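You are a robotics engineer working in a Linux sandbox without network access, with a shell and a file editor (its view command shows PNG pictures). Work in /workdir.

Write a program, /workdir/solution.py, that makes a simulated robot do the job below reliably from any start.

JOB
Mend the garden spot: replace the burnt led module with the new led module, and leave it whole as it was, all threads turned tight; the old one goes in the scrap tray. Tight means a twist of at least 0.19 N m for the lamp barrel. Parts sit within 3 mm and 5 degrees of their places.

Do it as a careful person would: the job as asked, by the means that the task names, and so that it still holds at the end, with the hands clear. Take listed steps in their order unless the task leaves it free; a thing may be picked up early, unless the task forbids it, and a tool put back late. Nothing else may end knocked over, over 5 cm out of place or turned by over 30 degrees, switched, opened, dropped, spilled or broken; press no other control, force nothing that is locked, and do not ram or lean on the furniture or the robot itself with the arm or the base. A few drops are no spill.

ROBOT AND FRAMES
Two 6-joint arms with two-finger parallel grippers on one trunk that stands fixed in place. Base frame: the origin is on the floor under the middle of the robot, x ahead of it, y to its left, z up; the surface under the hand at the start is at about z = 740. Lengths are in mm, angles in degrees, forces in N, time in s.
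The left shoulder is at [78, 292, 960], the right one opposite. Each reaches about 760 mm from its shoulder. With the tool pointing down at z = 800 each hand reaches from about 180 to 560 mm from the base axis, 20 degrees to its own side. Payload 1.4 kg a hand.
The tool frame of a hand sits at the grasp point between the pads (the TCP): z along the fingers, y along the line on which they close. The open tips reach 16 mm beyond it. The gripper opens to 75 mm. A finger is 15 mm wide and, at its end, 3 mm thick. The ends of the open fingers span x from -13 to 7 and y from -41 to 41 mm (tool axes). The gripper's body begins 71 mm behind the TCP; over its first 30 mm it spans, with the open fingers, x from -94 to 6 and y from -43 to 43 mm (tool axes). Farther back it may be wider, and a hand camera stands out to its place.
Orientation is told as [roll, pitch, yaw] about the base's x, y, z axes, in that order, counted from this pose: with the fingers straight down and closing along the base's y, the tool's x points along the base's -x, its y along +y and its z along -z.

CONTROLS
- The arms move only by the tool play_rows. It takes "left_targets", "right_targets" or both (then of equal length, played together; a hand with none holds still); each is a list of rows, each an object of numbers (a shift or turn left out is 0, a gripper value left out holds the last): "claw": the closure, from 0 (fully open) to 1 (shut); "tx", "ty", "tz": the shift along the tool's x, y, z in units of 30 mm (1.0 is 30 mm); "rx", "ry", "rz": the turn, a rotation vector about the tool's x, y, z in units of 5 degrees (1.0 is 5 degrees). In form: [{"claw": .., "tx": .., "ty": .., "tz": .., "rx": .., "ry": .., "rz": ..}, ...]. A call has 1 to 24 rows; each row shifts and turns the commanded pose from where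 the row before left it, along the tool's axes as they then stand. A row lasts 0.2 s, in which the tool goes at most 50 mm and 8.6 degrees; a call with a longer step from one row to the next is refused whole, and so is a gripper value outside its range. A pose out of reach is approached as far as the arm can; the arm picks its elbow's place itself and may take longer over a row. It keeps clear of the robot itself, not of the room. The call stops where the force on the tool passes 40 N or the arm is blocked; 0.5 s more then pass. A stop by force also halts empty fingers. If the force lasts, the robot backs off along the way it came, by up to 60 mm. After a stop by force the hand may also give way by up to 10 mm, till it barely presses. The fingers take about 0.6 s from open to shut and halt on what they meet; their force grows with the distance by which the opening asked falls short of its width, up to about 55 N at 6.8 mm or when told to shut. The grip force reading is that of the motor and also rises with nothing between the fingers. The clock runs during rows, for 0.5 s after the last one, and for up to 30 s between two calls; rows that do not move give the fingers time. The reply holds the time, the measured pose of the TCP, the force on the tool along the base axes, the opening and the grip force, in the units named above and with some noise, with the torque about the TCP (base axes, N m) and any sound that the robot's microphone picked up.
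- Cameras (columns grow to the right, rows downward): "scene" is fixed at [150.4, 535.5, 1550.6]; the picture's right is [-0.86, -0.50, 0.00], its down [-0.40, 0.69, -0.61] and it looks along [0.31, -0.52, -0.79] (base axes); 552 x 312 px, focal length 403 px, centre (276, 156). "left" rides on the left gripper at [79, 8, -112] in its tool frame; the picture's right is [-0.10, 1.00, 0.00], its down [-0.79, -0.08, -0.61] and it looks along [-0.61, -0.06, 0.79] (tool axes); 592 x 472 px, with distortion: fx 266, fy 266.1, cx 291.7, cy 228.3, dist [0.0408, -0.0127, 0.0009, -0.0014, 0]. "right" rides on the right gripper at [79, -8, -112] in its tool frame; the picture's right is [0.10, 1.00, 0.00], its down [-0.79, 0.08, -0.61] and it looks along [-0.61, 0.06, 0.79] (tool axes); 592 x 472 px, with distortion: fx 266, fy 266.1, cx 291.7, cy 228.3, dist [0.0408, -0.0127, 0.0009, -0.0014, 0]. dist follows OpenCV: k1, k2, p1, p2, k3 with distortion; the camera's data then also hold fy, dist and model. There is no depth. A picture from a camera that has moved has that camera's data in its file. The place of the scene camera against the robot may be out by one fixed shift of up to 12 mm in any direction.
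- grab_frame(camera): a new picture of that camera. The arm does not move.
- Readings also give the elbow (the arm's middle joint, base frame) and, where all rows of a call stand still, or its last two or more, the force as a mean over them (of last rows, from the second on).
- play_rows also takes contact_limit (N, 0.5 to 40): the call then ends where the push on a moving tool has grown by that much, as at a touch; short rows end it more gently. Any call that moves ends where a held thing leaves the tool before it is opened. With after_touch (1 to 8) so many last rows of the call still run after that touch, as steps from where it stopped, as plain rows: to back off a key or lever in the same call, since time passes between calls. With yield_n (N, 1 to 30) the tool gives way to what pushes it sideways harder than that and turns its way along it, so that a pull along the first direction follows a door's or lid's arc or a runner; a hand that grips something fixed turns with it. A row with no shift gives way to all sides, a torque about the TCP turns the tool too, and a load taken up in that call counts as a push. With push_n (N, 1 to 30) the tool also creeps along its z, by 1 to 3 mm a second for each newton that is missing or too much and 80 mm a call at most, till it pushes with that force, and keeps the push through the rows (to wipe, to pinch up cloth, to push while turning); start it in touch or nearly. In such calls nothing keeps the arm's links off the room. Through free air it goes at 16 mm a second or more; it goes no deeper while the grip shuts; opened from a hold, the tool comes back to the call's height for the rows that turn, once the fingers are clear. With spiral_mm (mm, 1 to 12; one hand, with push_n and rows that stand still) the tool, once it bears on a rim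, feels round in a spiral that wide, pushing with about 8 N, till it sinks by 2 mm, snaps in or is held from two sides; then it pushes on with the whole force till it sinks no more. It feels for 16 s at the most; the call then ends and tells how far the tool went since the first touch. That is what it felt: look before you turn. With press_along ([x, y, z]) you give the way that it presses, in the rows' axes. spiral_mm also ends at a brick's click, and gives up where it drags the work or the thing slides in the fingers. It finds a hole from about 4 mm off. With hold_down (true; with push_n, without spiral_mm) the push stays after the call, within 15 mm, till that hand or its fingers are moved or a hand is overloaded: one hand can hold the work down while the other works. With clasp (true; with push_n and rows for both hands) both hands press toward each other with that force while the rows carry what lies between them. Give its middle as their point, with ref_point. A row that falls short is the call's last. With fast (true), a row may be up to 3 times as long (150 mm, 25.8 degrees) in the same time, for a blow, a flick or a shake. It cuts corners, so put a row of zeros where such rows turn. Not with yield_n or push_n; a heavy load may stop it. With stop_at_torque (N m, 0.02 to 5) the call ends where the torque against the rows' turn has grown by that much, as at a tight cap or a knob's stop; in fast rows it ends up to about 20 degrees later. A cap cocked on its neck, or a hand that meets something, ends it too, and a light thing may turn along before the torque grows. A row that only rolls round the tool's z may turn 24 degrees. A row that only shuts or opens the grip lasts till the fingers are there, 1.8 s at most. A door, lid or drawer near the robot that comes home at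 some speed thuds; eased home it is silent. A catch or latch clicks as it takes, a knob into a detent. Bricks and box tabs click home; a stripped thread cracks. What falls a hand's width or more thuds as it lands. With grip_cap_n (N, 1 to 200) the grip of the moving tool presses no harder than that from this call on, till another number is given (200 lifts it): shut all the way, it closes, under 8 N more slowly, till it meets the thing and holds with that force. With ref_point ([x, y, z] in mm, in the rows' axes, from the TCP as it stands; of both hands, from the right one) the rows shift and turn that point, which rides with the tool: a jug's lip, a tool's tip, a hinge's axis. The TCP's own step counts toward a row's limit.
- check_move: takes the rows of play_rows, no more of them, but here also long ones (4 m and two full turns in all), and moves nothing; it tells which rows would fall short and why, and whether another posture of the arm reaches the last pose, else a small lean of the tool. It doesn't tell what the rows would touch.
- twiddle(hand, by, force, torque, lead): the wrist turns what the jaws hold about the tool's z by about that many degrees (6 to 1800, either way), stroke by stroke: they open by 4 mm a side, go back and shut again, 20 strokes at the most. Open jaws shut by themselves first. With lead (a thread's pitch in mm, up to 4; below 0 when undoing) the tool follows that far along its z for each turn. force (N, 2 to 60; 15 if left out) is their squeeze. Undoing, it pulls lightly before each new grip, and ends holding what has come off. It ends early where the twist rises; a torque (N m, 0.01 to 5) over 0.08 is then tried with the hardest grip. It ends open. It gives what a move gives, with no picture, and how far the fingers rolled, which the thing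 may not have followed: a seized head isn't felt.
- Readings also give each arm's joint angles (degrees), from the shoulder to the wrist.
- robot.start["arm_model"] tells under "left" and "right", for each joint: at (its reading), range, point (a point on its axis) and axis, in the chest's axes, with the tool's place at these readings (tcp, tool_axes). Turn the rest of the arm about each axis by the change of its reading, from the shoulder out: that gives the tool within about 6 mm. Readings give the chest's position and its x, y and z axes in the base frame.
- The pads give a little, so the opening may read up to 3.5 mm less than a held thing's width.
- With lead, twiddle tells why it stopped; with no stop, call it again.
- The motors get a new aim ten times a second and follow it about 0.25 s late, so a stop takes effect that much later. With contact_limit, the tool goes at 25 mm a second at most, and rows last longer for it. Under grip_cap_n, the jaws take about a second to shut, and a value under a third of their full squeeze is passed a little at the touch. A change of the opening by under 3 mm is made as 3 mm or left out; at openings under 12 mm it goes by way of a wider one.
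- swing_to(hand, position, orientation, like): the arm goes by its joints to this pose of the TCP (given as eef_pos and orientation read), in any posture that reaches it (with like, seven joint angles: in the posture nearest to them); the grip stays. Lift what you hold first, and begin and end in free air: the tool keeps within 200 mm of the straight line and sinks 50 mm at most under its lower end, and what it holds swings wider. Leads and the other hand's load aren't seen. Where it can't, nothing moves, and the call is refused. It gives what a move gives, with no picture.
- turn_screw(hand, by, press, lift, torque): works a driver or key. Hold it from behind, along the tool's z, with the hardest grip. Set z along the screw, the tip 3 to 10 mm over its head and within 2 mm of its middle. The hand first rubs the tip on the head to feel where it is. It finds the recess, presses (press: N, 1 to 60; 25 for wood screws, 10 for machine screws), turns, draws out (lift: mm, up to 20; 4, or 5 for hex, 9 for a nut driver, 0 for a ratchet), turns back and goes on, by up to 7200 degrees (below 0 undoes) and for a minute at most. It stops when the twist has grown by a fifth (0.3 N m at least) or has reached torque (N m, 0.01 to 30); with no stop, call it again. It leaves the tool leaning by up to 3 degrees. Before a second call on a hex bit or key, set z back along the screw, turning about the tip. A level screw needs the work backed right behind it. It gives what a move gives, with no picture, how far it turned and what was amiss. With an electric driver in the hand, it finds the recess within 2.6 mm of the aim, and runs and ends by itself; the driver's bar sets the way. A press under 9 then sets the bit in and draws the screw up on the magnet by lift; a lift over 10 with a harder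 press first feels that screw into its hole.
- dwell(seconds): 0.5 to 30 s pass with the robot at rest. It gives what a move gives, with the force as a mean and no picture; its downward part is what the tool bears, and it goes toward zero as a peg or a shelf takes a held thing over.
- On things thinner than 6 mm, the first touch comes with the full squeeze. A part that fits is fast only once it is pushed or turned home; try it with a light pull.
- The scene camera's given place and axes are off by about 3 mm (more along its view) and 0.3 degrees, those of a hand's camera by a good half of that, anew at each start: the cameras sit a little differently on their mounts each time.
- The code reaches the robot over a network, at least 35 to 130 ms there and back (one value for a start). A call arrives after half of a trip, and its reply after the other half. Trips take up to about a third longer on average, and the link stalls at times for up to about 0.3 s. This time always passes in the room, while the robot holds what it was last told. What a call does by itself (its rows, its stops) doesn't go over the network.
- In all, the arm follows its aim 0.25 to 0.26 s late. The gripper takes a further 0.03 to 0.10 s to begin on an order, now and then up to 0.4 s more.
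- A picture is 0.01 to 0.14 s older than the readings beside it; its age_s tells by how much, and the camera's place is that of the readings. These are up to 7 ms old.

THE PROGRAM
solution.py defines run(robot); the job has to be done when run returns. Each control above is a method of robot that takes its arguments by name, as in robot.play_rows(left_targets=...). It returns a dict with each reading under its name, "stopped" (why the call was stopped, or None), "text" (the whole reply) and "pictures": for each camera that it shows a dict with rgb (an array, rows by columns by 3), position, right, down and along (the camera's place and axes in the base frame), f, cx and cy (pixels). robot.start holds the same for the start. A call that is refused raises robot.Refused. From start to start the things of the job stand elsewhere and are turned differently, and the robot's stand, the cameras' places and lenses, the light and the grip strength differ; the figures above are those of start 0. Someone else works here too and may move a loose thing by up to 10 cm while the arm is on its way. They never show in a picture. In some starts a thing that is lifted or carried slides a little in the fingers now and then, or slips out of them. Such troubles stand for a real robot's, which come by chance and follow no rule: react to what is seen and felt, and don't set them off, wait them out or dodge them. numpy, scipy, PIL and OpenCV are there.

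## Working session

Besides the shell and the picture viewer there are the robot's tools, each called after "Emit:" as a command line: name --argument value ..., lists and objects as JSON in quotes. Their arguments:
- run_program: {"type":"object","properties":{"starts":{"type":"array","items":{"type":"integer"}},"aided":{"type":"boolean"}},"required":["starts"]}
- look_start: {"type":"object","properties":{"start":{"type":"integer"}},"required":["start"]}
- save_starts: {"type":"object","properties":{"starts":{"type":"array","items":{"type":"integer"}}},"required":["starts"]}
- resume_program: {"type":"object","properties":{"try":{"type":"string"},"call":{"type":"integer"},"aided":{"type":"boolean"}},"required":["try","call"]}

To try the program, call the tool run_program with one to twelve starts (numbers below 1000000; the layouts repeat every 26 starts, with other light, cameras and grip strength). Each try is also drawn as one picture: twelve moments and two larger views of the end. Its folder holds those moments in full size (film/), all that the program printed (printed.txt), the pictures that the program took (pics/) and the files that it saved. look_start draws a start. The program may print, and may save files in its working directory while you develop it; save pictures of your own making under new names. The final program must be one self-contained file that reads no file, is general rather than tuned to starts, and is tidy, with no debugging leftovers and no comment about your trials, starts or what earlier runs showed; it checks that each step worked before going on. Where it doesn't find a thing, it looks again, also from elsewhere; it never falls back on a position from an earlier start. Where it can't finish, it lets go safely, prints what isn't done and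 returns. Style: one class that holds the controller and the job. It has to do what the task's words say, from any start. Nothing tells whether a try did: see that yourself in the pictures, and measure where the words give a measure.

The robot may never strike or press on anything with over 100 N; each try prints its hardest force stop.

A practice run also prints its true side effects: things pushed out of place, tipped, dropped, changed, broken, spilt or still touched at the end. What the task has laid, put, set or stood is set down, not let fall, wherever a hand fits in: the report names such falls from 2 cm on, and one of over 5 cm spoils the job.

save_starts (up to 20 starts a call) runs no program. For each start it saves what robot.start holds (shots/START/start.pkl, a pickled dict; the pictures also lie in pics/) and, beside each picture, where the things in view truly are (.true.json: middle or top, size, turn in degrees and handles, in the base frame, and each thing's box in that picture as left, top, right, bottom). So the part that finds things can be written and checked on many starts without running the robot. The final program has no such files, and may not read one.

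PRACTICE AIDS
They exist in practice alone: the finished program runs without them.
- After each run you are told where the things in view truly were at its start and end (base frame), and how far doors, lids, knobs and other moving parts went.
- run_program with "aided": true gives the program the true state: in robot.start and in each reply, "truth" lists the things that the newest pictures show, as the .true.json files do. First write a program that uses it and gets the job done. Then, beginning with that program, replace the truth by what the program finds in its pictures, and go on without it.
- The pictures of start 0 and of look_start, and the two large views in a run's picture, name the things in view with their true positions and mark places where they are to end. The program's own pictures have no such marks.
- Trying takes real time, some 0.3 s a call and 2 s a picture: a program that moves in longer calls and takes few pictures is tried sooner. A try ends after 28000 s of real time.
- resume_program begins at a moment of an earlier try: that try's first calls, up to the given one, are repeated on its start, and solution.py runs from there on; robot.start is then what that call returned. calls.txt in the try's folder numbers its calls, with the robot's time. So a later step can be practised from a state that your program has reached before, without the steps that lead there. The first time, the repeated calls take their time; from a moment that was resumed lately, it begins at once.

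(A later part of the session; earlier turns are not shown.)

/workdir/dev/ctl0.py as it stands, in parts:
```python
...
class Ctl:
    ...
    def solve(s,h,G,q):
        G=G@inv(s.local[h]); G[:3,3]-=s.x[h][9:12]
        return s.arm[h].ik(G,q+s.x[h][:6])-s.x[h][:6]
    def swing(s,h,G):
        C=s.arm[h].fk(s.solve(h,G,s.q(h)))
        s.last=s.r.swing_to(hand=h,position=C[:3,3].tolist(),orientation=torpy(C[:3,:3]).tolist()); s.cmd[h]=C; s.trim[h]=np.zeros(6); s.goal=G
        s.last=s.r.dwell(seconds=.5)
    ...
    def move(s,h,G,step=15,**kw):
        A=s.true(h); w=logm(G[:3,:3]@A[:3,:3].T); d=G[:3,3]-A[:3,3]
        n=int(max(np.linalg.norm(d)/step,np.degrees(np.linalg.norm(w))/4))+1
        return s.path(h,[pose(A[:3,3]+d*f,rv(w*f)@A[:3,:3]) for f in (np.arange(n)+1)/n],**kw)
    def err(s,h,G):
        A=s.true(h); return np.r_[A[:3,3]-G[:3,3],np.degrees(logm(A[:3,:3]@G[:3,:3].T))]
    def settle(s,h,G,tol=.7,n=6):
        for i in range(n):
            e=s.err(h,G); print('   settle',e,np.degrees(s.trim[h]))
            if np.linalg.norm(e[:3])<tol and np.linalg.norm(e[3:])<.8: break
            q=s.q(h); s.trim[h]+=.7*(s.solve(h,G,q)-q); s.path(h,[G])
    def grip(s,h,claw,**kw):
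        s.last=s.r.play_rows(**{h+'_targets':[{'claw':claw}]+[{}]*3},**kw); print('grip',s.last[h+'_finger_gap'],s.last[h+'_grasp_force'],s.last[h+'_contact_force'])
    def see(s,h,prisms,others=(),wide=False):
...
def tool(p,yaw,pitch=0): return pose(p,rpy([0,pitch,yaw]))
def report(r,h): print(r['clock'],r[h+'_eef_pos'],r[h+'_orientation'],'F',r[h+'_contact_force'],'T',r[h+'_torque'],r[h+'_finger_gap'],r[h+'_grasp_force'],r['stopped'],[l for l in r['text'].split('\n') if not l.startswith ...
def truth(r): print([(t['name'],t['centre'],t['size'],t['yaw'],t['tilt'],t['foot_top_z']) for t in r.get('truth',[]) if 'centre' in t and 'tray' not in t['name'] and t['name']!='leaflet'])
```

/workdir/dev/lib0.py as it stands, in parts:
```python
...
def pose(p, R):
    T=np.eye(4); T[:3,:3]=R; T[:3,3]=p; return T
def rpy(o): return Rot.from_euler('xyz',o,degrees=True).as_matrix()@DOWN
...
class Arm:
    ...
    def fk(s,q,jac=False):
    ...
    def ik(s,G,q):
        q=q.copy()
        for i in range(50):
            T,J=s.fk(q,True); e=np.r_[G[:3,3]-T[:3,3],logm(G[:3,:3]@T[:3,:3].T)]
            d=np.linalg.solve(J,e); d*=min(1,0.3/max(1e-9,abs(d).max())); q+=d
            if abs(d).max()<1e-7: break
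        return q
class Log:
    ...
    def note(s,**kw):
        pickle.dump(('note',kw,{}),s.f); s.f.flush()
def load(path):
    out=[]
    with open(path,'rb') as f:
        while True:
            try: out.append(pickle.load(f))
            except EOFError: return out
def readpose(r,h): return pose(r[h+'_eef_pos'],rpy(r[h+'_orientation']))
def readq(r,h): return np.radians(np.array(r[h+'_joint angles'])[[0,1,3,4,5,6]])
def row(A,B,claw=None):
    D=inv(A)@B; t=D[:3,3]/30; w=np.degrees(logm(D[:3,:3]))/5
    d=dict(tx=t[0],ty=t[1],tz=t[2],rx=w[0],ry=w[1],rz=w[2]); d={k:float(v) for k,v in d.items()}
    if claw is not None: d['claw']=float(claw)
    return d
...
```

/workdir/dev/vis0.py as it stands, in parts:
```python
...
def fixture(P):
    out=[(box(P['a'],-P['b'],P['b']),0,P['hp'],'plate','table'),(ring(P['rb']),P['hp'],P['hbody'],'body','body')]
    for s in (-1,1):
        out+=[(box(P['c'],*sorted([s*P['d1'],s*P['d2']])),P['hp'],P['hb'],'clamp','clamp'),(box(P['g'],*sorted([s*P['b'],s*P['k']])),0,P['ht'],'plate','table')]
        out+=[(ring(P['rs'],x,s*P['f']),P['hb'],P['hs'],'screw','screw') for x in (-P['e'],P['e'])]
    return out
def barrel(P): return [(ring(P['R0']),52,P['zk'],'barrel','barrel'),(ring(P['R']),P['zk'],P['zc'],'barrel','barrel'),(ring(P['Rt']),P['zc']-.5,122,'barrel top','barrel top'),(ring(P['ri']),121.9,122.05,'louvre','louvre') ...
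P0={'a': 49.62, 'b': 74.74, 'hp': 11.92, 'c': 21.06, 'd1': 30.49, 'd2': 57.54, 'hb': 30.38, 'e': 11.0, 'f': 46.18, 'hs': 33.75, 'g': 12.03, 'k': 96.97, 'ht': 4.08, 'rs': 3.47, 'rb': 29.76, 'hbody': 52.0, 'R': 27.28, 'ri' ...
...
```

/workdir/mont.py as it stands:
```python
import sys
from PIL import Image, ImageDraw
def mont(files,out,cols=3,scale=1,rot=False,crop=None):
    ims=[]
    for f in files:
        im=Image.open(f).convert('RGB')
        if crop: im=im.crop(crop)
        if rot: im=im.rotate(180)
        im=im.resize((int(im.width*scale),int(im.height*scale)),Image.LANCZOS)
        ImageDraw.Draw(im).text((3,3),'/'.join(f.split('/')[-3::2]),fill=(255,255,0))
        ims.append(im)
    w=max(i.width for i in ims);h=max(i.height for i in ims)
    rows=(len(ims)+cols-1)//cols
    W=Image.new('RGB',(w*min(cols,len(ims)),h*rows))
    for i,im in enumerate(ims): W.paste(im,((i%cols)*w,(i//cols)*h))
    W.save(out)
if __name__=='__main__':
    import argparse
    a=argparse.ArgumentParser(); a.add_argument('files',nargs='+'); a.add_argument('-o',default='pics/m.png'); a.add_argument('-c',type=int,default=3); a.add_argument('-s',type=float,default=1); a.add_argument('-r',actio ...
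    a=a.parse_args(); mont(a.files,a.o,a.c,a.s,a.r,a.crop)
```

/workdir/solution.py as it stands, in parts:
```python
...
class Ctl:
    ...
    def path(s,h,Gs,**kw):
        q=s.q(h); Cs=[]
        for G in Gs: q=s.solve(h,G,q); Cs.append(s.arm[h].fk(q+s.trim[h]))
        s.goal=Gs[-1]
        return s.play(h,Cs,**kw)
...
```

Emit:
run_program --starts '[3]' --aided true

```text
start 3: the program ran to its end; ended at 249 s after 43 calls; force stops 0; side effects: none; picture: runs/008_start3/film.png
truly, at the start (base frame, mm): led module middle [443.0, 356.0, 751.0], turned -121.0 degrees; honeycomb louvre middle [410.0, 93.0, 852.0], turned -90.0 degrees; lamp barrel middle [410.0, 93.0, 827.0], turned -90.0 degrees; scrap tray top [380.0, -137.0, 744.0], turned -79.0 degrees; scrap tray middle [380.0, -137.0, 754.0], turned -79.0 degrees; spares tray middle [443.0, 356.0, 747.0], turned -121.0 degrees; leaflet middle [655.0, 68.0, 873.0], turned -93.0 degrees
truly, at the end (base frame, mm): led module middle [443.0, 356.0, 751.0], turned -121.0 degrees; daylight lens middle [410.0, 93.0, 842.0], turned -79.0 degrees; honeycomb louvre middle [411.0, 93.0, 852.0], turned -62.0 degrees; lamp barrel middle [410.0, 93.0, 831.0], turned -137.0 degrees; scrap tray top [380.0, -137.0, 744.0], turned -79.0 degrees; leaflet middle [655.0, 68.0, 873.0], turned -93.0 degrees; scrap tray middle [380.0, -137.0, 754.0], turned -79.0 degrees; spares tray middle [443.0, 356.0, 747.0], turned -121.0 degrees
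0.09 -0.01 -0.35] [0.05 0.02 0.02]
77.8 [414.5, 98.7, 847.9] [-2.4, 3.8, -32.1] F [-0.5, -0.2, 0.0] T [-0.01, -0.01, 0.07] 67.7 0.1 None ['fingers rolled: -360.0', 'strokes: 5']
[('led module', [443.0, 356.0, 751.0], [28.0, 28.0, 14.0], -121.0, 0, [744.0, 758.0]), ('daylight lens', [410.0, 93.0, 842.0], [43.0, 43.0, 21.0], -90.0, 0, [831.0, 852.0]), ('honeycomb louvre', [410.0, 93.0, 852.0], [43.0, 43.0, 12.0], -90.0, 0, [846.0, 858.0]), ('lamp barrel', [410.0, 93.0, 828.0], [54.0, 54.0, 70.0], -92.0, 0, [793.0, 863.0])]
114.0 [413.5, 99.7, 853.9] [-4.3, 3.1, -39.1] F [0.5, -0.3, 0.0] T [-0.04, 0.04, -0.01] 67.2 0.1 None ['fingers rolled: -360.0', 'strokes: 4']
[('led module', [443.0, 356.0, 751.0], [28.0, 28.0, 14.0], -121.0, 0, [744.0, 758.0]), ('daylight lens', [410.0, 93.0, 842.0], [43.0, 43.0, 21.0], -90.0, 0, [831.0, 852.0]), ('honeycomb louvre', [410.0, 93.0, 852.0], [43.0, 43.0, 12.0], -90.0, 0, [846.0, 858.0]), ('lamp barrel', [410.0, 93.0, 830.0], [54.0, 54.0, 70.0], -101.0, 0, [795.0, 865.0])]
154.3 [413.3, 99.9, 858.6] [-4.8, 2.6, -46.6] F [-1.8, 1.7, -0.1] T [-0.01, 0.02, 0.03] 67.9 0.1 None ['fingers rolled: -360.0', 'strokes: 4']
[('led module', [443.0, 356.0, 751.0], [28.0, 28.0, 14.0], -121.0, 0, [744.0, 758.0]), ('daylight lens', [410.0, 93.0, 842.0], [43.0, 43.0, 21.0], -90.0, 0, [831.0, 852.0]), ('honeycomb louvre', [410.0, 93.0, 852.0], [43.0, 43.0, 12.0], -90.0, 0, [846.0, 858.0]), ('lamp barrel', [410.0, 93.0, 831.0], [54.0, 54.0, 70.0], -106.0, 0, [796.0, 866.0])]
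193.8 [414.7, 100.6, 866.6] [-5.3, 2.1, -52.3] F [-2.7, 1.4, 0.2] T [0.0, -0.02, -0.04] 67.9 0.0 None ['fingers rolled: -360.0', 'strokes: 4']
[('led module', [443.0, 356.0, 751.0], [28.0, 28.0, 14.0], -121.0, 0, [744.0, 758.0]), ('daylight lens', [411.0, 92.0, 842.0], [43.0, 43.0, 21.0], -89.0, 0, [831.0, 852.0]), ('honeycomb louvre', [411.0, 92.0, 852.0], [43.0, 43.0, 12.0], -86.0, 0, [846.0, 858.0]), ('lamp barrel', [410.0, 93.0, 831.0], [54.0, 54.0, 70.0], -112.0, 0, [796.0, 866.0])]
248.4 [411.8, 104.6, 875.6] [-5.9, 1.0, -53.7] F [-0.4, 0.6, 0.2] T [-0.02, -0.01, 0.03] 74.9 0.2 None ['fingers rolled: -360.0', 'strokes: 5']
[('led module', [443.0, 356.0, 751.0], [28.0, 28.0, 14.0], -121.0, 0, [744.0, 758.0]), ('daylight lens', [410.0, 93.0, 842.0], [43.0, 43.0, 21.0], -79.0, 0, [831.0, 852.0]), ('honeycomb louvre', [411.0, 93.0, 852.0], [43.0, 43.0, 12.0], -62.0, 0, [846.0, 858.0]), ('lamp barrel', [410.0, 93.0, 831.0], [54.0, 54.0, 70.0], -137.0, 0, [796.0, 866.0])]
```

```bash
cd /workdir; d=$(ls -d runs/* | tail -1); head -30 $d/printed.txt
```

```text
see 5 left 495 0.95 [356.87 115.79 900.55] surprise [-2.13 -7.81 -0.35] [-0.62 -4.7  -3.58]
see 8 left 463 0.92 [371.78  72.04 900.64] surprise [ 1.13 -1.31  0.23] [-0.07 -0.12 -0.21]
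see 11 left 438 0.94 [402.53 124.26 900.29] surprise [ 0.76  1.03 -0.13] [ 0.09 -0.05  0.39]
see 14 left 475 0.96 [386.49 103.21 893.39] surprise [-1.42 -0.74  0.2 ] [ 0.1   0.22 -0.58]
see 17 left 456 0.92 [411.76  92.84 890.09] surprise [ 0.85 -0.26 -0.49] [-0.05 -0.18  0.17]
   settle [-2.8   1.7   3.24  0.28 -0.16 -0.46] [0. 0. 0. 0. 0. 0.]
   settle [-0.41  0.36 -0.78  0.24 -0.03 -0.46] [-0.1   0.73 -0.78  0.06 -0.22  0.22]
   settle [ 1.21  0.6  -0.38 -0.08  0.02 -0.06] [-0.18  0.72 -0.91  0.12 -0.38  0.47]
   settle [ 1.4  -0.33 -0.25 -0.14 -0.06 -0.06] [-0.07  0.58 -0.72  0.09 -0.32  0.63]
   settle [ 1.3  -0.02 -0.45 -0.14 -0.06  0.04] [-0.01  0.42 -0.45  0.07 -0.26  0.73]
   settle [ 0.19  0.51 -1.12 -0.04  0.11 -0.06] [ 0.07  0.29 -0.28  0.11 -0.19  0.78]
see 25 left 439 0.91 [410.99  94.   842.17] surprise [ 0.72  1.86 -0.25] [-0.02  0.13  0.25]
   settle [ 0.94  0.96 -0.87 -0.04  0.11  0.18] [ 0.13  0.2  -0.31  0.18 -0.13  0.89]
   settle [ 0.4  -1.63 -0.04 -0.11  0.02  0.18] [ 0.28  0.04 -0.17  0.15 -0.07  0.91]
   settle [ 0.82 -0.49 -0.04 -0.11  0.02  0.28] [ 0.21 -0.14  0.16  0.03  0.01  0.71]
   settle [-2.32  0.66 -1.7   0.12  0.47  0.18] [ 0.25 -0.29  0.43 -0.07  0.08  0.56]
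   settle [-1.81  0.35 -1.07  0.08  0.38  0.18] [ 0.25 -0.31  0.12 -0.07  0.16  0.42]
   settle [ 0.41 -0.59  0.35 -0.11  0.02  0.28] [ 0.24 -0.33 -0.06 -0.12  0.25  0.29]
grip 53.3 17.4 [-0.3, 0.1, 0.5]
see 33 left 432 0.89 [410.01  92.64 843.09] surprise [ 0.09 -0.01 -0.35] [0.05 0.02 0.02]
77.8 [414.5, 98.7, 847.9] [-2.4, 3.8, -32.1] F [-0.5, -0.2, 0.0] T [-0.01, -0.01, 0.07] 67.7 0.1 None ['fingers rolled: -360.0', 'strokes: 5']
[('led module', [443.0, 356.0, 751.0], [28.0, 28.0, 14.0], -121.0, 0, [744.0, 758.0]), ('daylight lens', [410.0, 93.0, 842.0], [43.0, 43.0, 21.0], -90.0, 0, [831.0, 852.0]), ('honeycomb louvre', [410.0, 93.0, 852.0], [43.0, 43.0, 12.0], -90.0, 0, [846.0, 858.0]), ('lamp barrel', [410.0, 93.0, 828.0], [54.0, 54.0, 70.0], -92.0, 0, [793.0, 863.0])]
114.0 [413.5, 99.7, 853.9] [-4.3, 3.1, -39.1] F [0.5, -0.3, 0.0] T [-0.04, 0.04, -0.01] 67.2 0.1 None ['fingers rolled: -360.0', 'strokes: 4']
[('led module', [443.0, 356.0, 751.0], [28.0, 28.0, 14.0], -121.0, 0, [744.0, 758.0]), ('daylight lens', [410.0, 93.0, 842.0], [43.0, 43.0, 21.0], -90.0, 0, [831.0, 852.0]), ('honeycomb louvre', [410.0, 93.0, 852.0], [43.0, 43.0, 12.0], -90.0, 0, [846.0, 858.0]), ('lamp barrel', [410.0, 93.0, 830.0], [54.0, 54.0, 70.0], -101.0, 0, [795.0, 865.0])]
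154.3 [413.3, 99.9, 858.6] [-4.8, 2.6, -46.6] F [-1.8, 1.7, -0.1] T [-0.01, 0.02, 0.03] 67.9 0.1 None ['fingers rolled: -360.0', 'strokes: 4']
[('led module', [443.0, 356.0, 751.0], [28.0, 28.0, 14.0], -121.0, 0, [744.0, 758.0]), ('daylight lens', [410.0, 93.0, 842.0], [43.0, 43.0, 21.0], -90.0, 0, [831.0, 852.0]), ('honeycomb louvre', [410.0, 93.0, 852.0], [43.0, 43.0, 12.0], -90.0, 0, [846.0, 858.0]), ('lamp barrel', [410.0, 93.0, 831.0], [54.0, 54.0, 70.0], -106.0, 0, [796.0, 866.0])]
193.8 [414.7, 100.6, 866.6] [-5.3, 2.1, -52.3] F [-2.7, 1.4, 0.2] T [0.0, -0.02, -0.04] 67.9 0.0 None ['fingers rolled: -360.0', 'strokes: 4']
[('led module', [443.0, 356.0, 751.0], [28.0, 28.0, 14.0], -121.0, 0, [744.0, 758.0]), ('daylight lens', [411.0, 92.0, 842.0], [43.0, 43.0, 21.0], -89.0, 0, [831.0, 852.0]), ('honeycomb louvre', [411.0, 92.0, 852.0], [43.0, 43.0, 12.0], -86.0, 0, [846.0, 858.0]), ('lamp barrel', [410.0, 93.0, 831.0], [54.0, 54.0, 70.0], -112.0, 0, [796.0, 866.0])]
248.4 [411.8, 104.6, 875.6] [-5.9, 1.0, -53.7] F [-0.4, 0.6, 0.2] T [-0.02, -0.01, 0.03] 74.9 0.2 None ['fingers rolled: -360.0', 'strokes: 5']
[('led module', [443.0, 356.0, 751.0], [28.0, 28.0, 14.0], -121.0, 0, [744.0, 758.0]), ('daylight lens', [410.0, 93.0, 842.0], [43.0, 43.0, 21.0], -79.0, 0, [831.0, 852.0]), ('honeycomb louvre', [411.0, 93.0, 852.0], [43.0, 43.0, 12.0], -62.0, 0, [846.0, 858.0]), ('lamp barrel', [410.0, 93.0, 831.0], [54.0, 54.0, 70.0], -137.0, 0, [796.0, 866.0])]
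```

```bash
cd /workdir/dev; cat > e4.py <<'EOF'
def run(robot):
    import os; print(os.getcwd(), os.path.exists('/workdir/dev/lib0.py'))
    robot=Log(robot); h='left'; arm=Arm(robot.start,h)
    robot.swing_to(hand='right', position=[300,-300,950], orientation=[0,0,0])
    C=pose([410,193,860],rpy([0,0,-25]))
    r=robot.swing_to(hand=h, position=list(C[:3,3]), orientation=[0,0,-25])
    r=robot.dwell(seconds=1)
    qc=arm.ik(C,readq(r,h)); q0=qc.copy()
    def go(qs,still=0):
        nonlocal C,qc
        rows=[]
        for q in qs: G=arm.fk(q); rows.append(row(C,G)); C=G
        r=robot.play_rows(left_targets=rows+[{}]*still); qc=q
        qm=arm.ik(readpose(r,h),q)
        robot.note(qc=q-q0,qm=qm-q0,t=r['clock'],p=r[h+'_eef_pos'],pc=C[:3,3])
    go([q0])
    for j in range(4):
        e=np.eye(6)[j]
        for d in list(np.arange(1,13)*.15)+[1.8]*3+list(1.8-np.arange(1,25)*.15)+[-1.8]*3+list(-1.8+np.arange(1,13)*.15)+[0]*2:
            go([q0+e*np.radians(d)])
    for j in range(3):
        e=np.eye(6)[j]; at=0
        for d in [3,0,-3,0,.5,0,1,0]:
            go([q0+e*np.radians(x) for x in np.linspace(at,d,4)[1:]]); at=d
            for k in range(3): go([qc])
EOF
cat lib0.py e4.py > ../solution.py
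```

```text
(no output)
```

Emit:
run_program --starts '[3]' --aided true

```text
start 3: the program ran to its end; ended at 286 s after 324 calls; force stops 0; side effects: none; picture: runs/009_start3/film.png
truly, at the start (base frame, mm): led module middle [443.0, 356.0, 751.0], turned -121.0 degrees; honeycomb louvre middle [410.0, 93.0, 852.0], turned -90.0 degrees; lamp barrel middle [410.0, 93.0, 827.0], turned -90.0 degrees; scrap tray top [380.0, -137.0, 744.0], turned -79.0 degrees; scrap tray middle [380.0, -137.0, 754.0], turned -79.0 degrees; spares tray middle [443.0, 356.0, 747.0], turned -121.0 degrees; leaflet middle [655.0, 68.0, 873.0], turned -93.0 degrees
truly, at the end (base frame, mm): led module middle [443.0, 356.0, 751.0], turned -121.0 degrees; honeycomb louvre middle [410.0, 93.0, 852.0], turned -90.0 degrees; lamp barrel middle [410.0, 93.0, 827.0], turned -90.0 degrees; scrap tray top [380.0, -137.0, 744.0], turned -79.0 degrees; spares tray middle [443.0, 356.0, 747.0], turned -121.0 degrees; leaflet middle [655.0, 68.0, 873.0], turned -93.0 degrees; scrap tray middle [380.0, -137.0, 754.0], turned -79.0 degrees
/workdir/runs/009_start3 True
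```

```bash
cd /workdir/dev; python3 -c "import matplotlib; print(matplotlib.__version__)"; cat > plot.py <<'EOF'
import numpy as np,cv2
COL=[(0,0,255),(0,160,0),(255,0,0),(0,160,200),(200,0,200),(160,160,0),(0,0,0)]
def panel(series,w=1600,h=220,title='',lim=None,x=None):
    im=np.full((h,w,3),255,np.uint8); lo,hi=lim or (min(np.nanmin(s) for s in series),max(np.nanmax(s) for s in series)); hi+=1e-9
    Y=lambda v:int(h-8-(v-lo)/(hi-lo)*(h-16))
    st=10**np.floor(np.log10((hi-lo)/2)); st*=2 if (hi-lo)/st>12 else 1
    for g in np.arange(np.ceil(lo/st)*st,hi,st): cv2.line(im,(40,Y(g)),(w,Y(g)),(215,215,215)); cv2.putText(im,'%.3g'%(g+0),(0,Y(g)+4),0,.4,(0,0,0))
    for s,c in zip(series,COL):
        xs=np.arange(len(s)) if x is None else np.array(x)
        p=np.array([[40+(xx-xs.min())/(xs.max()-xs.min())*(w-50),Y(v)] for xx,v in zip(xs,s)],np.int32); cv2.polylines(im,[p],False,c,1,cv2.LINE_AA)
        for q in p: cv2.circle(im,tuple(map(int,q)),1,c,-1)
    cv2.putText(im,title,(50,14),0,.5,(0,0,0)); return im
EOF
cat > a6.py <<'EOF'
from lib0 import *; from plot import *; import glob
d=sorted(glob.glob('../runs/*'))[-1]; N=[kw for n,kw,r in load(d+'/log.pkl') if n=='note']
qc=np.degrees([n['qc'] for n in N]); qm=np.degrees([n['qm'] for n in N]); e=np.array([np.array(n['p'])-n['pc'] for n in N])
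cv2.imwrite('../pics/a.png',np.vstack([panel([qc[:,j],qm[:,j],qm[:,j]-qc[:,j]],title=f'j{j+1}',h=260) for j in range(4)]+[panel(e.T,title='xyz err')]))
EOF
python3 a6.py
```

```text
Traceback (most recent call last):
  File "<string>", line 1, in <module>
    import matplotlib; print(matplotlib.__version__)
    ^^^^^^^^^^^^^^^^^
ModuleNotFoundError: No module named 'matplotlib'
```

View /workdir/pics/a.png

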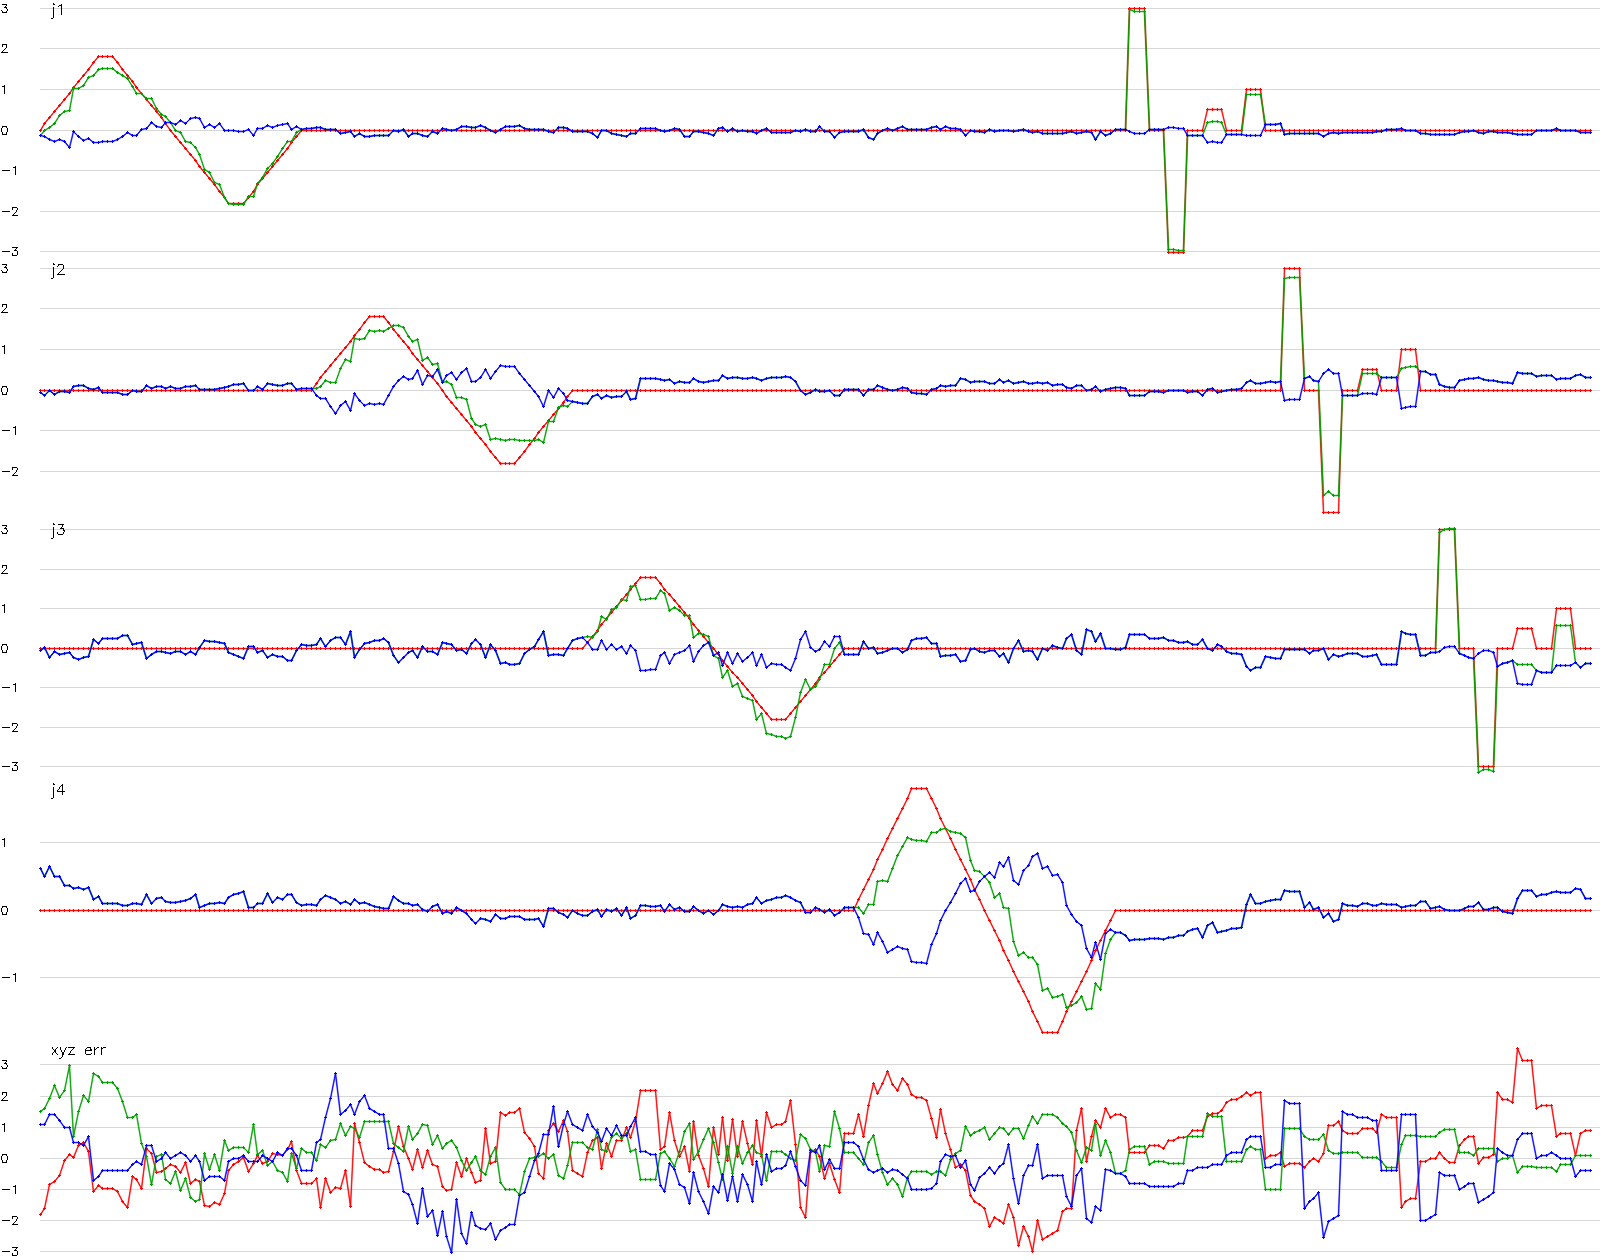

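```bash
cd /workdir/dev; python3 - <<'EOF'
s=open('ctl0.py').read()
s=s.replace("def settle(s,h,G,tol=.7,n=6):","def settle(s,h,G,tol=.8,n=8):").replace("; print('   settle',e,np.degrees(s.trim[h]))","").replace("s.trim[h]+=.7*(s.solve(h,G,q)-q); s.path(h,[G])","s.trim[h]+=.45*(s.solve(h,G,q)-q); s.path(h,[G])\n        print('  settled',i,s.err(h,G))")
s+='''
def save(s,name): pickle.dump({k:v for k,v in s.__dict__.items() if k not in('r','last')},open(name,'wb'))
def restore(robot,name):
    s=Ctl.__new__(Ctl); s.__dict__.update(pickle.load(open(name,'rb'))); s.r=robot; s.last=robot.start; return s
'''
open('ctl0.py','w').write(s)
EOF
cat > e5.py <<'EOF'
def run(robot):
    robot=Log(robot); c=[t['centre'] for t in robot.start['truth'] if t['name']=='lamp barrel'][0]; O=np.array([c[0],c[1],740.])
    s=Ctl(robot,pose(O,np.eye(3))); h='left'; whole=fixture(P0)+barrel(P0)
    s.swing('right',tool([300,-300,950],0))
    s.swing(h,tool(O+[-50,30,160],-30)); s.see(h,whole,wide=True)
    for d,yaw,pit in [([-40,-20,160],30,0),([-10,30,160],-80,0),([-20,10,155],-30,-20),([0,0,150],-30,0)]:
        s.swing(h,tool(O+d,yaw,pit)); s.see(h,whole)
    G=tool(O+[0,0,103],-30); s.move(h,G); s.see(h,whole); z=103; yaw=-30
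    for i in range(7):
        s.path(h,[tool(O+[0,0,z],a) for a in np.linspace(yaw,-110,21)]); s.settle(h,s.goal,1,4)
        s.grip(h,1,grip_cap_n=20)
        r=s.path(h,[tool(O+[0,0,z],a) for a in np.linspace(-110,50,24)]); yaw=50; report(r,h); print(s.err(h,s.goal))
        s.grip(h,0); z+=.6
    s.path(h,[tool(O+[0,0,z],a) for a in np.linspace(yaw,-30,21)]); s.see(h,fixture(P0)); s.settle(h,s.goal)
    s.grip(h,1,grip_cap_n=20); s.see(h,fixture(P0)); save(s,'s1.pkl'); print('saved at',robot.n)
    for i in range(9):
        z+=9; r=s.move(h,tool(O+[0,0,z],-30),step=3); report(r,h); print(s.err(h,s.goal)); truth(robot.grab_frame(camera=h)); s.trim[h]+=.4*(s.solve(h,s.goal,s.q(h))-s.q(h))
    s.move(h,tool(O+[-60,100,z],-30)); s.move(h,tool(O+[-100,120,70],-30)); r=s.move(h,tool(O+[-100,120,50],-30),step=3,contact_limit=6); report(r,h); s.grip(h,0); truth(robot.grab_frame(camera=h))
    s.move(h,tool(O+[-100,120,170],-30))
    for d,yaw,pit in [([-40,20,160],-30,0),([0,0,150],-30,0),([0,0,85],-30,0),([0,0,85],-30,-20)]:
        s.move(h,tool(O+d,yaw,pit)); s.see(h,fixture(P0))
    save(s,'s2.pkl'); print('saved at',robot.n); truth(robot.grab_frame(camera='scene'))
EOF
cat lib0.py vis0.py > libv.py; cat libv.py ctl0.py e5.py > ../solution.py
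```

```text
(no output)
```

Emit:
run_program --starts '[3]' --aided true

```text
start 3: the program crashed; ended at 152 s after 74 calls; force stops 0; side effects: spot barrel is still touched; picture: runs/010_start3/film.png
truly, at the start (base frame, mm): led module middle [443.0, 356.0, 751.0], turned -121.0 degrees; honeycomb louvre middle [410.0, 93.0, 852.0], turned -90.0 degrees; lamp barrel middle [410.0, 93.0, 827.0], turned -90.0 degrees; scrap tray top [380.0, -137.0, 744.0], turned -79.0 degrees; scrap tray middle [380.0, -137.0, 754.0], turned -79.0 degrees; spares tray middle [443.0, 356.0, 747.0], turned -121.0 degrees; leaflet middle [655.0, 68.0, 873.0], turned -93.0 degrees
truly, at the end (base frame, mm): led module middle [443.0, 356.0, 751.0], turned -121.0 degrees; daylight lens middle [410.0, 93.0, 842.0], turned -90.0 degrees; honeycomb louvre middle [410.0, 93.0, 852.0], turned -90.0 degrees; lamp barrel middle [410.0, 93.0, 831.0], turned -75.0 degrees; scrap tray top [380.0, -137.0, 744.0], turned -79.0 degrees; leaflet middle [655.0, 68.0, 873.0], turned -93.0 degrees; scrap tray middle [380.0, -137.0, 754.0], turned -79.0 degrees; spares tray middle [443.0, 356.0, 747.0], turned -121.0 degrees
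t joints allow a turn about the tool's z of: [200.0, -40.0]"]
[ 0.32 -0.53  0.99 -0.19 -0.3  -3.08]
grip 74.9 0.1 [1.6, -1.2, 0.7]
  settled 3 [ 1.96 -0.96  1.46 -0.29 -0.21 -0.82]
grip 52.8 17.0 [-4.0, 2.2, -0.5]
87.8 [413.3, 98.9, 846.6] [3.3, 2.6, 51.7] F [1.5, -0.2, 0.6] T [-0.12, -0.08, -0.03] 52.8 16.8 None ["left joints allow a turn about the tool's z of: [200.0, -40.0]"]
[ 0.11 -0.88  0.99 -0.03 -0.48 -2.26]
grip 74.9 0.0 [2.4, 0.0, -0.9]
  settled 2 [ 0.25 -0.35  0.9   0.13 -0.04 -0.3 ]
grip 52.8 16.4 [1.4, -0.6, 0.4]
104.5 [413.3, 99.2, 846.2] [3.2, 3.0, 51.0] F [0.3, -1.7, 2.1] T [-0.04, -0.12, -0.06] 52.8 16.7 None ["left joints allow a turn about the tool's z of: [200.0, -40.0]"]
[ 0.11 -0.52 -0.1  -0.33 -0.31 -2.99]
grip 74.9 0.0 [1.6, -0.1, -0.3]
  settled 3 [ 1.37 -0.55  0.8  -0.18 -0.14 -0.62]
grip 52.8 17.2 [0.4, -0.1, 1.2]
122.9 [413.6, 99.6, 847.6] [3.3, 2.8, 51.4] F [2.5, -1.4, -0.6] T [-0.12, -0.17, -0.07] 52.8 17.3 None ["left joints allow a turn about the tool's z of: [200.0, -40.0]"]
[ 0.43 -0.13  0.73 -0.15 -0.36 -2.58]
grip 74.9 0.1 [2.1, -0.3, -0.2]
  settled 1 [ 0.59  0.28  0.65 -0.08 -0.07 -0.32]
grip 52.8 16.2 [-1.3, 1.3, -0.7]
138.8 [412.9, 98.6, 848.4] [3.2, 3.0, 51.1] F [1.2, -2.3, -0.2] T [-0.03, -0.01, 0.01] 52.8 16.0 None ["left joints allow a turn about the tool's z of: [200.0, -40.0]"]
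[-0.3  -1.14  0.9  -0.35 -0.31 -2.89]
grip 74.9 0.1 [2.7, -0.5, -0.3]
see 68 left 351 0.81 [413.49  91.31 850.09] surprise [0.83 1.42 0.38] [-0.03  0.2   0.36]
  settled 4 [-0.19 -0.23 -0.15  0.11 -0.11 -0.78]
grip 53.8 16.3 [-1.3, 0.6, 0.0]
see 74 left 340 0.81 [409.84  92.4  846.95] surprise [-0.07 -0.47 -0.1 ] [ 0.01  0.01 -0.11]
Traceback (most recent call last):
  File "solution.py", line 286, in run
    s.grip(h,1,grip_cap_n=20); s.see(h,fixture(P0)); save(s,'s1.pkl'); print('saved at',robot.n)
                                                     ~~~~^^^^^^^^^^^^
  File "solution.py", line 269, in save
    def save(s,name): pickle.dump({k:v for k,v in s.__dict__.items() if k not in('r','last')},open(name,'wb'))
                      ~~~~~~~~~~~^^^^^^^^^^^^^^^^^^^^^^^^^^^^^^^^^^^^^^^^^^^^^^^^^^^^^^^^^^^^^^^^^^^^^^^^^^^^^
_pickle.PicklingError: Can't pickle <class '<run_path>.Arm'>: import of module '<run_path>' failed
```

```bash
cd /workdir; d=$(ls -d runs/* | tail -1); sed -n 7,75p $d/printed.txt | cut -c1-420 | sed "s/('led module[^)]*), //; s/\[43.0, 43.0, ..\.0\], //g; s/\"left joints.*//"; python3 mont.py -r -c 4 -s 1.3 --crop 130 0 490 360 $(ls $d/pics/*left.png | tail -12)
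```

```text
  settled 2 [0.58 0.51 0.26 0.14 0.07 0.09]
grip 53.5 16.5 [-2.4, 2.1, 0.3]
34.1 [413.7, 99.3, 844.7] [3.4, 2.9, 51.6] F [0.4, 1.4, 2.7] T [-0.11, -0.18, -0.04] 52.8 16.7 None [
[ 0.49 -0.43  0.81 -0.18 -0.22 -2.39]
grip 74.9 0.0 [1.3, 0.1, 0.0]
  settled 3 [ 1.15 -0.64 -0.12 -0.15 -0.05 -0.62]
grip 52.8 17.0 [1.2, -1.2, 0.5]
52.5 [413.6, 99.5, 844.2] [3.2, 2.9, 51.5] F [0.7, -1.0, 0.5] T [-0.08, -0.14, -0.06] 52.8 17.3 None [
[ 0.4  -0.22 -0.25 -0.29 -0.38 -2.48]
grip 74.9 0.0 [1.6, -1.6, 0.6]
  settled 2 [ 0.14 -0.84  0.36 -0.17 -0.04 -0.52]
grip 52.8 16.8 [2.1, -2.2, 1.1]
69.4 [413.5, 99.2, 846.1] [3.3, 2.9, 50.9] F [1.7, 0.5, 1.7] T [-0.1, -0.17, -0.05] 52.8 17.1 None [
[ 0.32 -0.53  0.99 -0.19 -0.3  -3.08]
grip 74.9 0.1 [1.6, -1.2, 0.7]
  settled 3 [ 1.96 -0.96  1.46 -0.29 -0.21 -0.82]
grip 52.8 17.0 [-4.0, 2.2, -0.5]
87.8 [413.3, 98.9, 846.6] [3.3, 2.6, 51.7] F [1.5, -0.2, 0.6] T [-0.12, -0.08, -0.03] 52.8 16.8 None [
[ 0.11 -0.88  0.99 -0.03 -0.48 -2.26]
grip 74.9 0.0 [2.4, 0.0, -0.9]
  settled 2 [ 0.25 -0.35  0.9   0.13 -0.04 -0.3 ]
grip 52.8 16.4 [1.4, -0.6, 0.4]
104.5 [413.3, 99.2, 846.2] [3.2, 3.0, 51.0] F [0.3, -1.7, 2.1] T [-0.04, -0.12, -0.06] 52.8 16.7 None [
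[ 0.11 -0.52 -0.1  -0.33 -0.31 -2.99]
grip 74.9 0.0 [1.6, -0.1, -0.3]
  settled 3 [ 1.37 -0.55  0.8  -0.18 -0.14 -0.62]
grip 52.8 17.2 [0.4, -0.1, 1.2]
122.9 [413.6, 99.6, 847.6] [3.3, 2.8, 51.4] F [2.5, -1.4, -0.6] T [-0.12, -0.17, -0.07] 52.8 17.3 None [
[ 0.43 -0.13  0.73 -0.15 -0.36 -2.58]
grip 74.9 0.1 [2.1, -0.3, -0.2]
  settled 1 [ 0.59  0.28  0.65 -0.08 -0.07 -0.32]
grip 52.8 16.2 [-1.3, 1.3, -0.7]
138.8 [412.9, 98.6, 848.4] [3.2, 3.0, 51.1] F [1.2, -2.3, -0.2] T [-0.03, -0.01, 0.01] 52.8 16.0 None [
[-0.3  -1.14  0.9  -0.35 -0.31 -2.89]
grip 74.9 0.1 [2.7, -0.5, -0.3]
see 68 left 351 0.81 [413.49  91.31 850.09] surprise [0.83 1.42 0.38] [-0.03  0.2   0.36]
  settled 4 [-0.19 -0.23 -0.15  0.11 -0.11 -0.78]
grip 53.8 16.3 [-1.3, 0.6, 0.0]
see 74 left 340 0.81 [409.84  92.4  846.95] surprise [-0.07 -0.47 -0.1 ] [ 0.01  0.01 -0.11]
Traceback (most recent call last):
  File "solution.py", line 286, in run
    s.grip(h,1,grip_cap_n=20); s.see(h,fixture(P0)); save(s,'s1.pkl'); print('saved at',robot.n)
                                                     ~~~~^^^^^^^^^^^^
  File "solution.py", line 269, in save
    def save(s,name): pickle.dump({k:v for k,v in s.__dict__.items() if k not in('r','last')},open(name,'wb'))
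                      ~~~~~~~~~~~^^^^^^^^^^^^^^^^^^^^^^^^^^^^^^^^^^^^^^^^^^^^^^^^^^^^^^^^^^^^^^^^^^^^^^^^^^^^^
_pickle.PicklingError: Can't pickle <class '<run_path>.Arm'>: import of module '<run_path>' failed
```

View /workdir/pics/m.png

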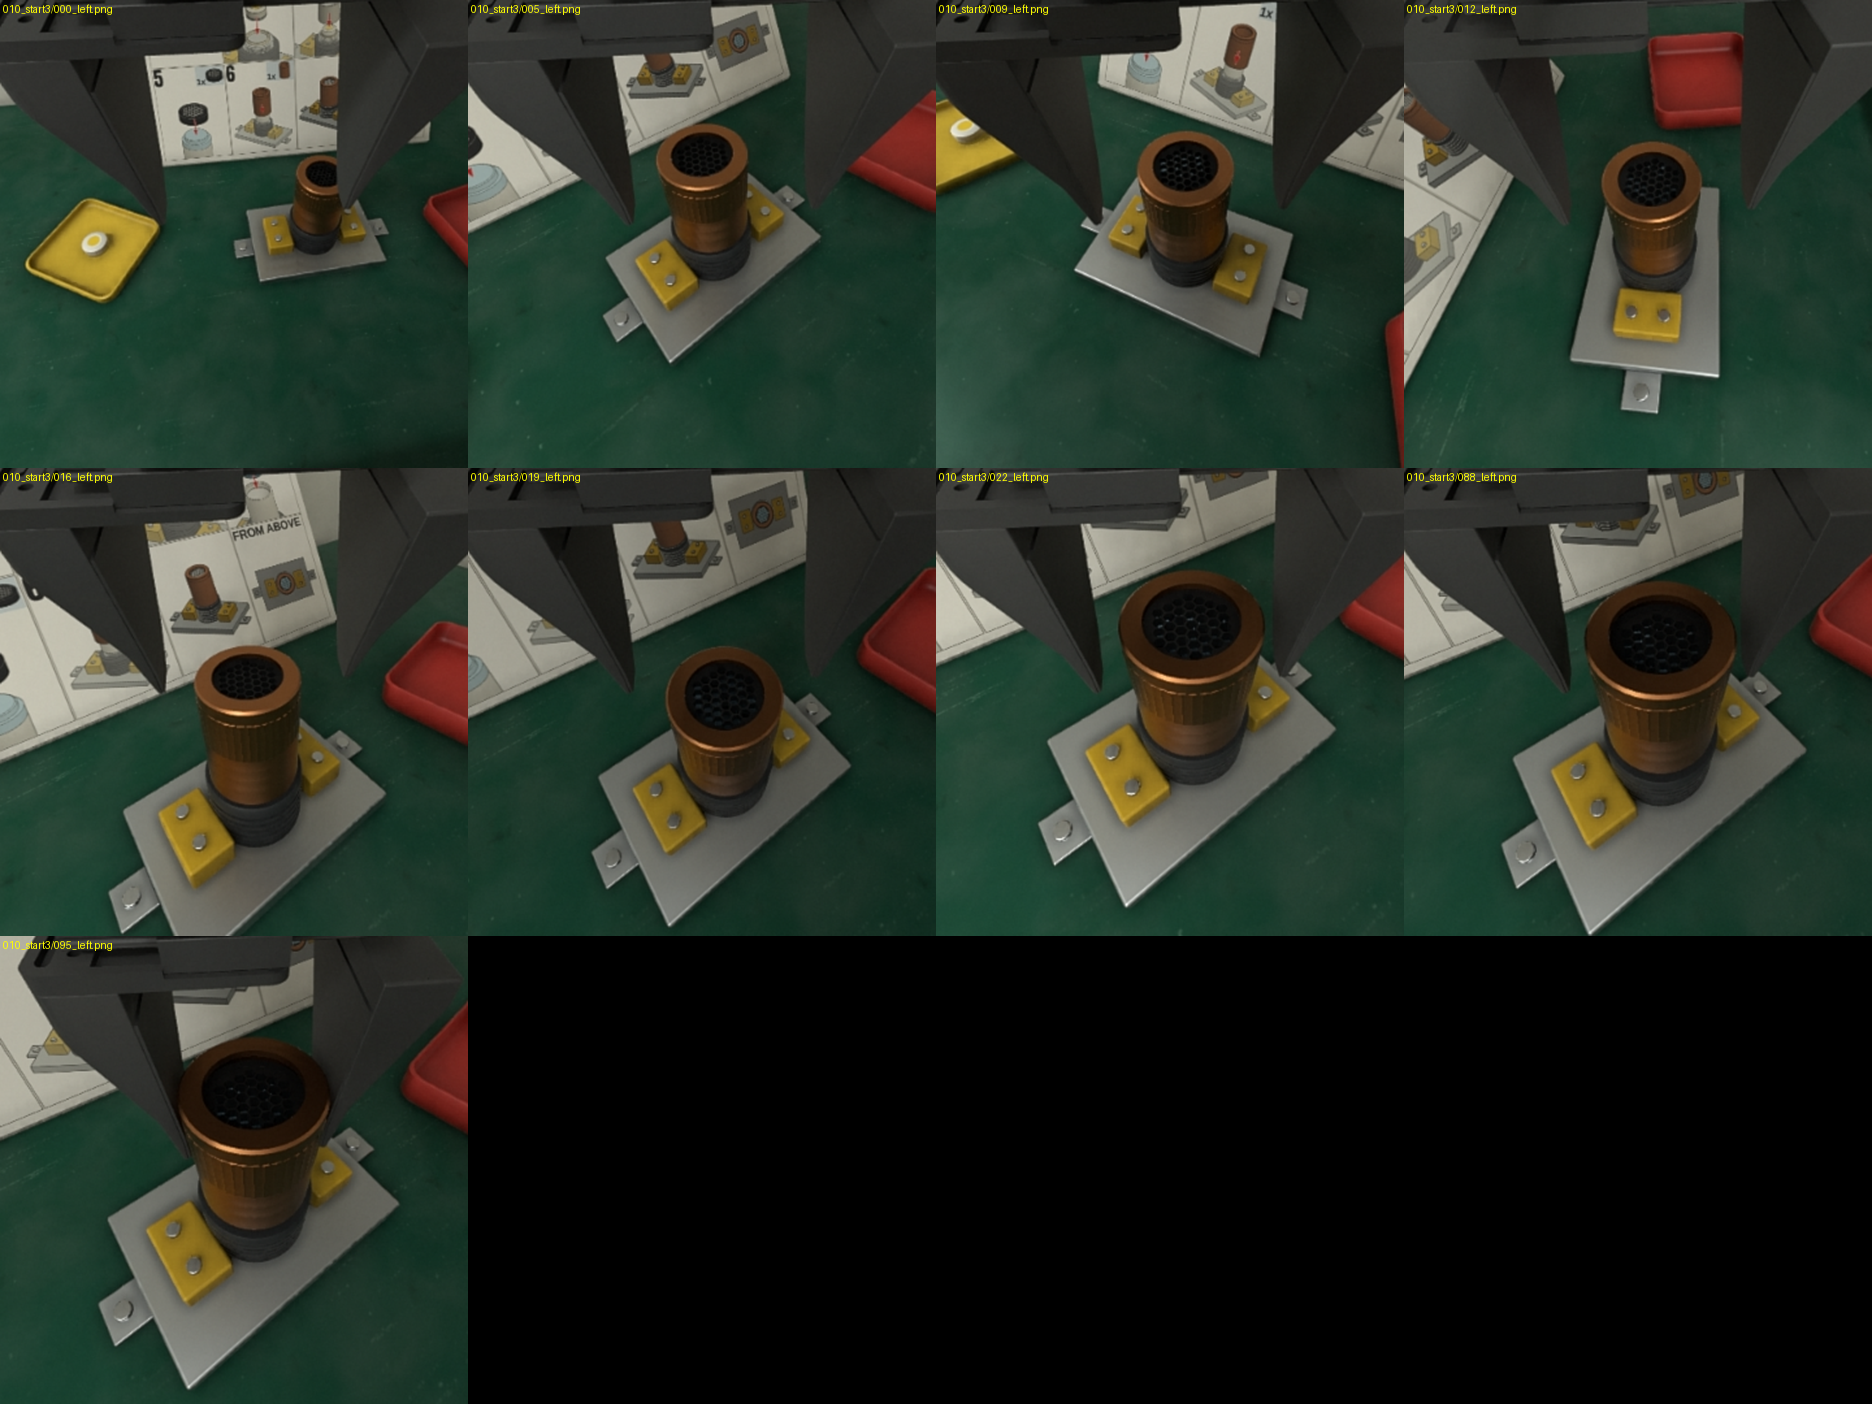

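```bash
cd /workdir/dev; cat lib0.py vis0.py ctl0.py > libc.py; (echo "import sys; sys.path.insert(0,'/workdir/dev'); from libc import *"; sed "s/; report(r,h); print(s.err(h,s.goal))$//" e5.py) > ../solution.py
```

```text
(no output)
```

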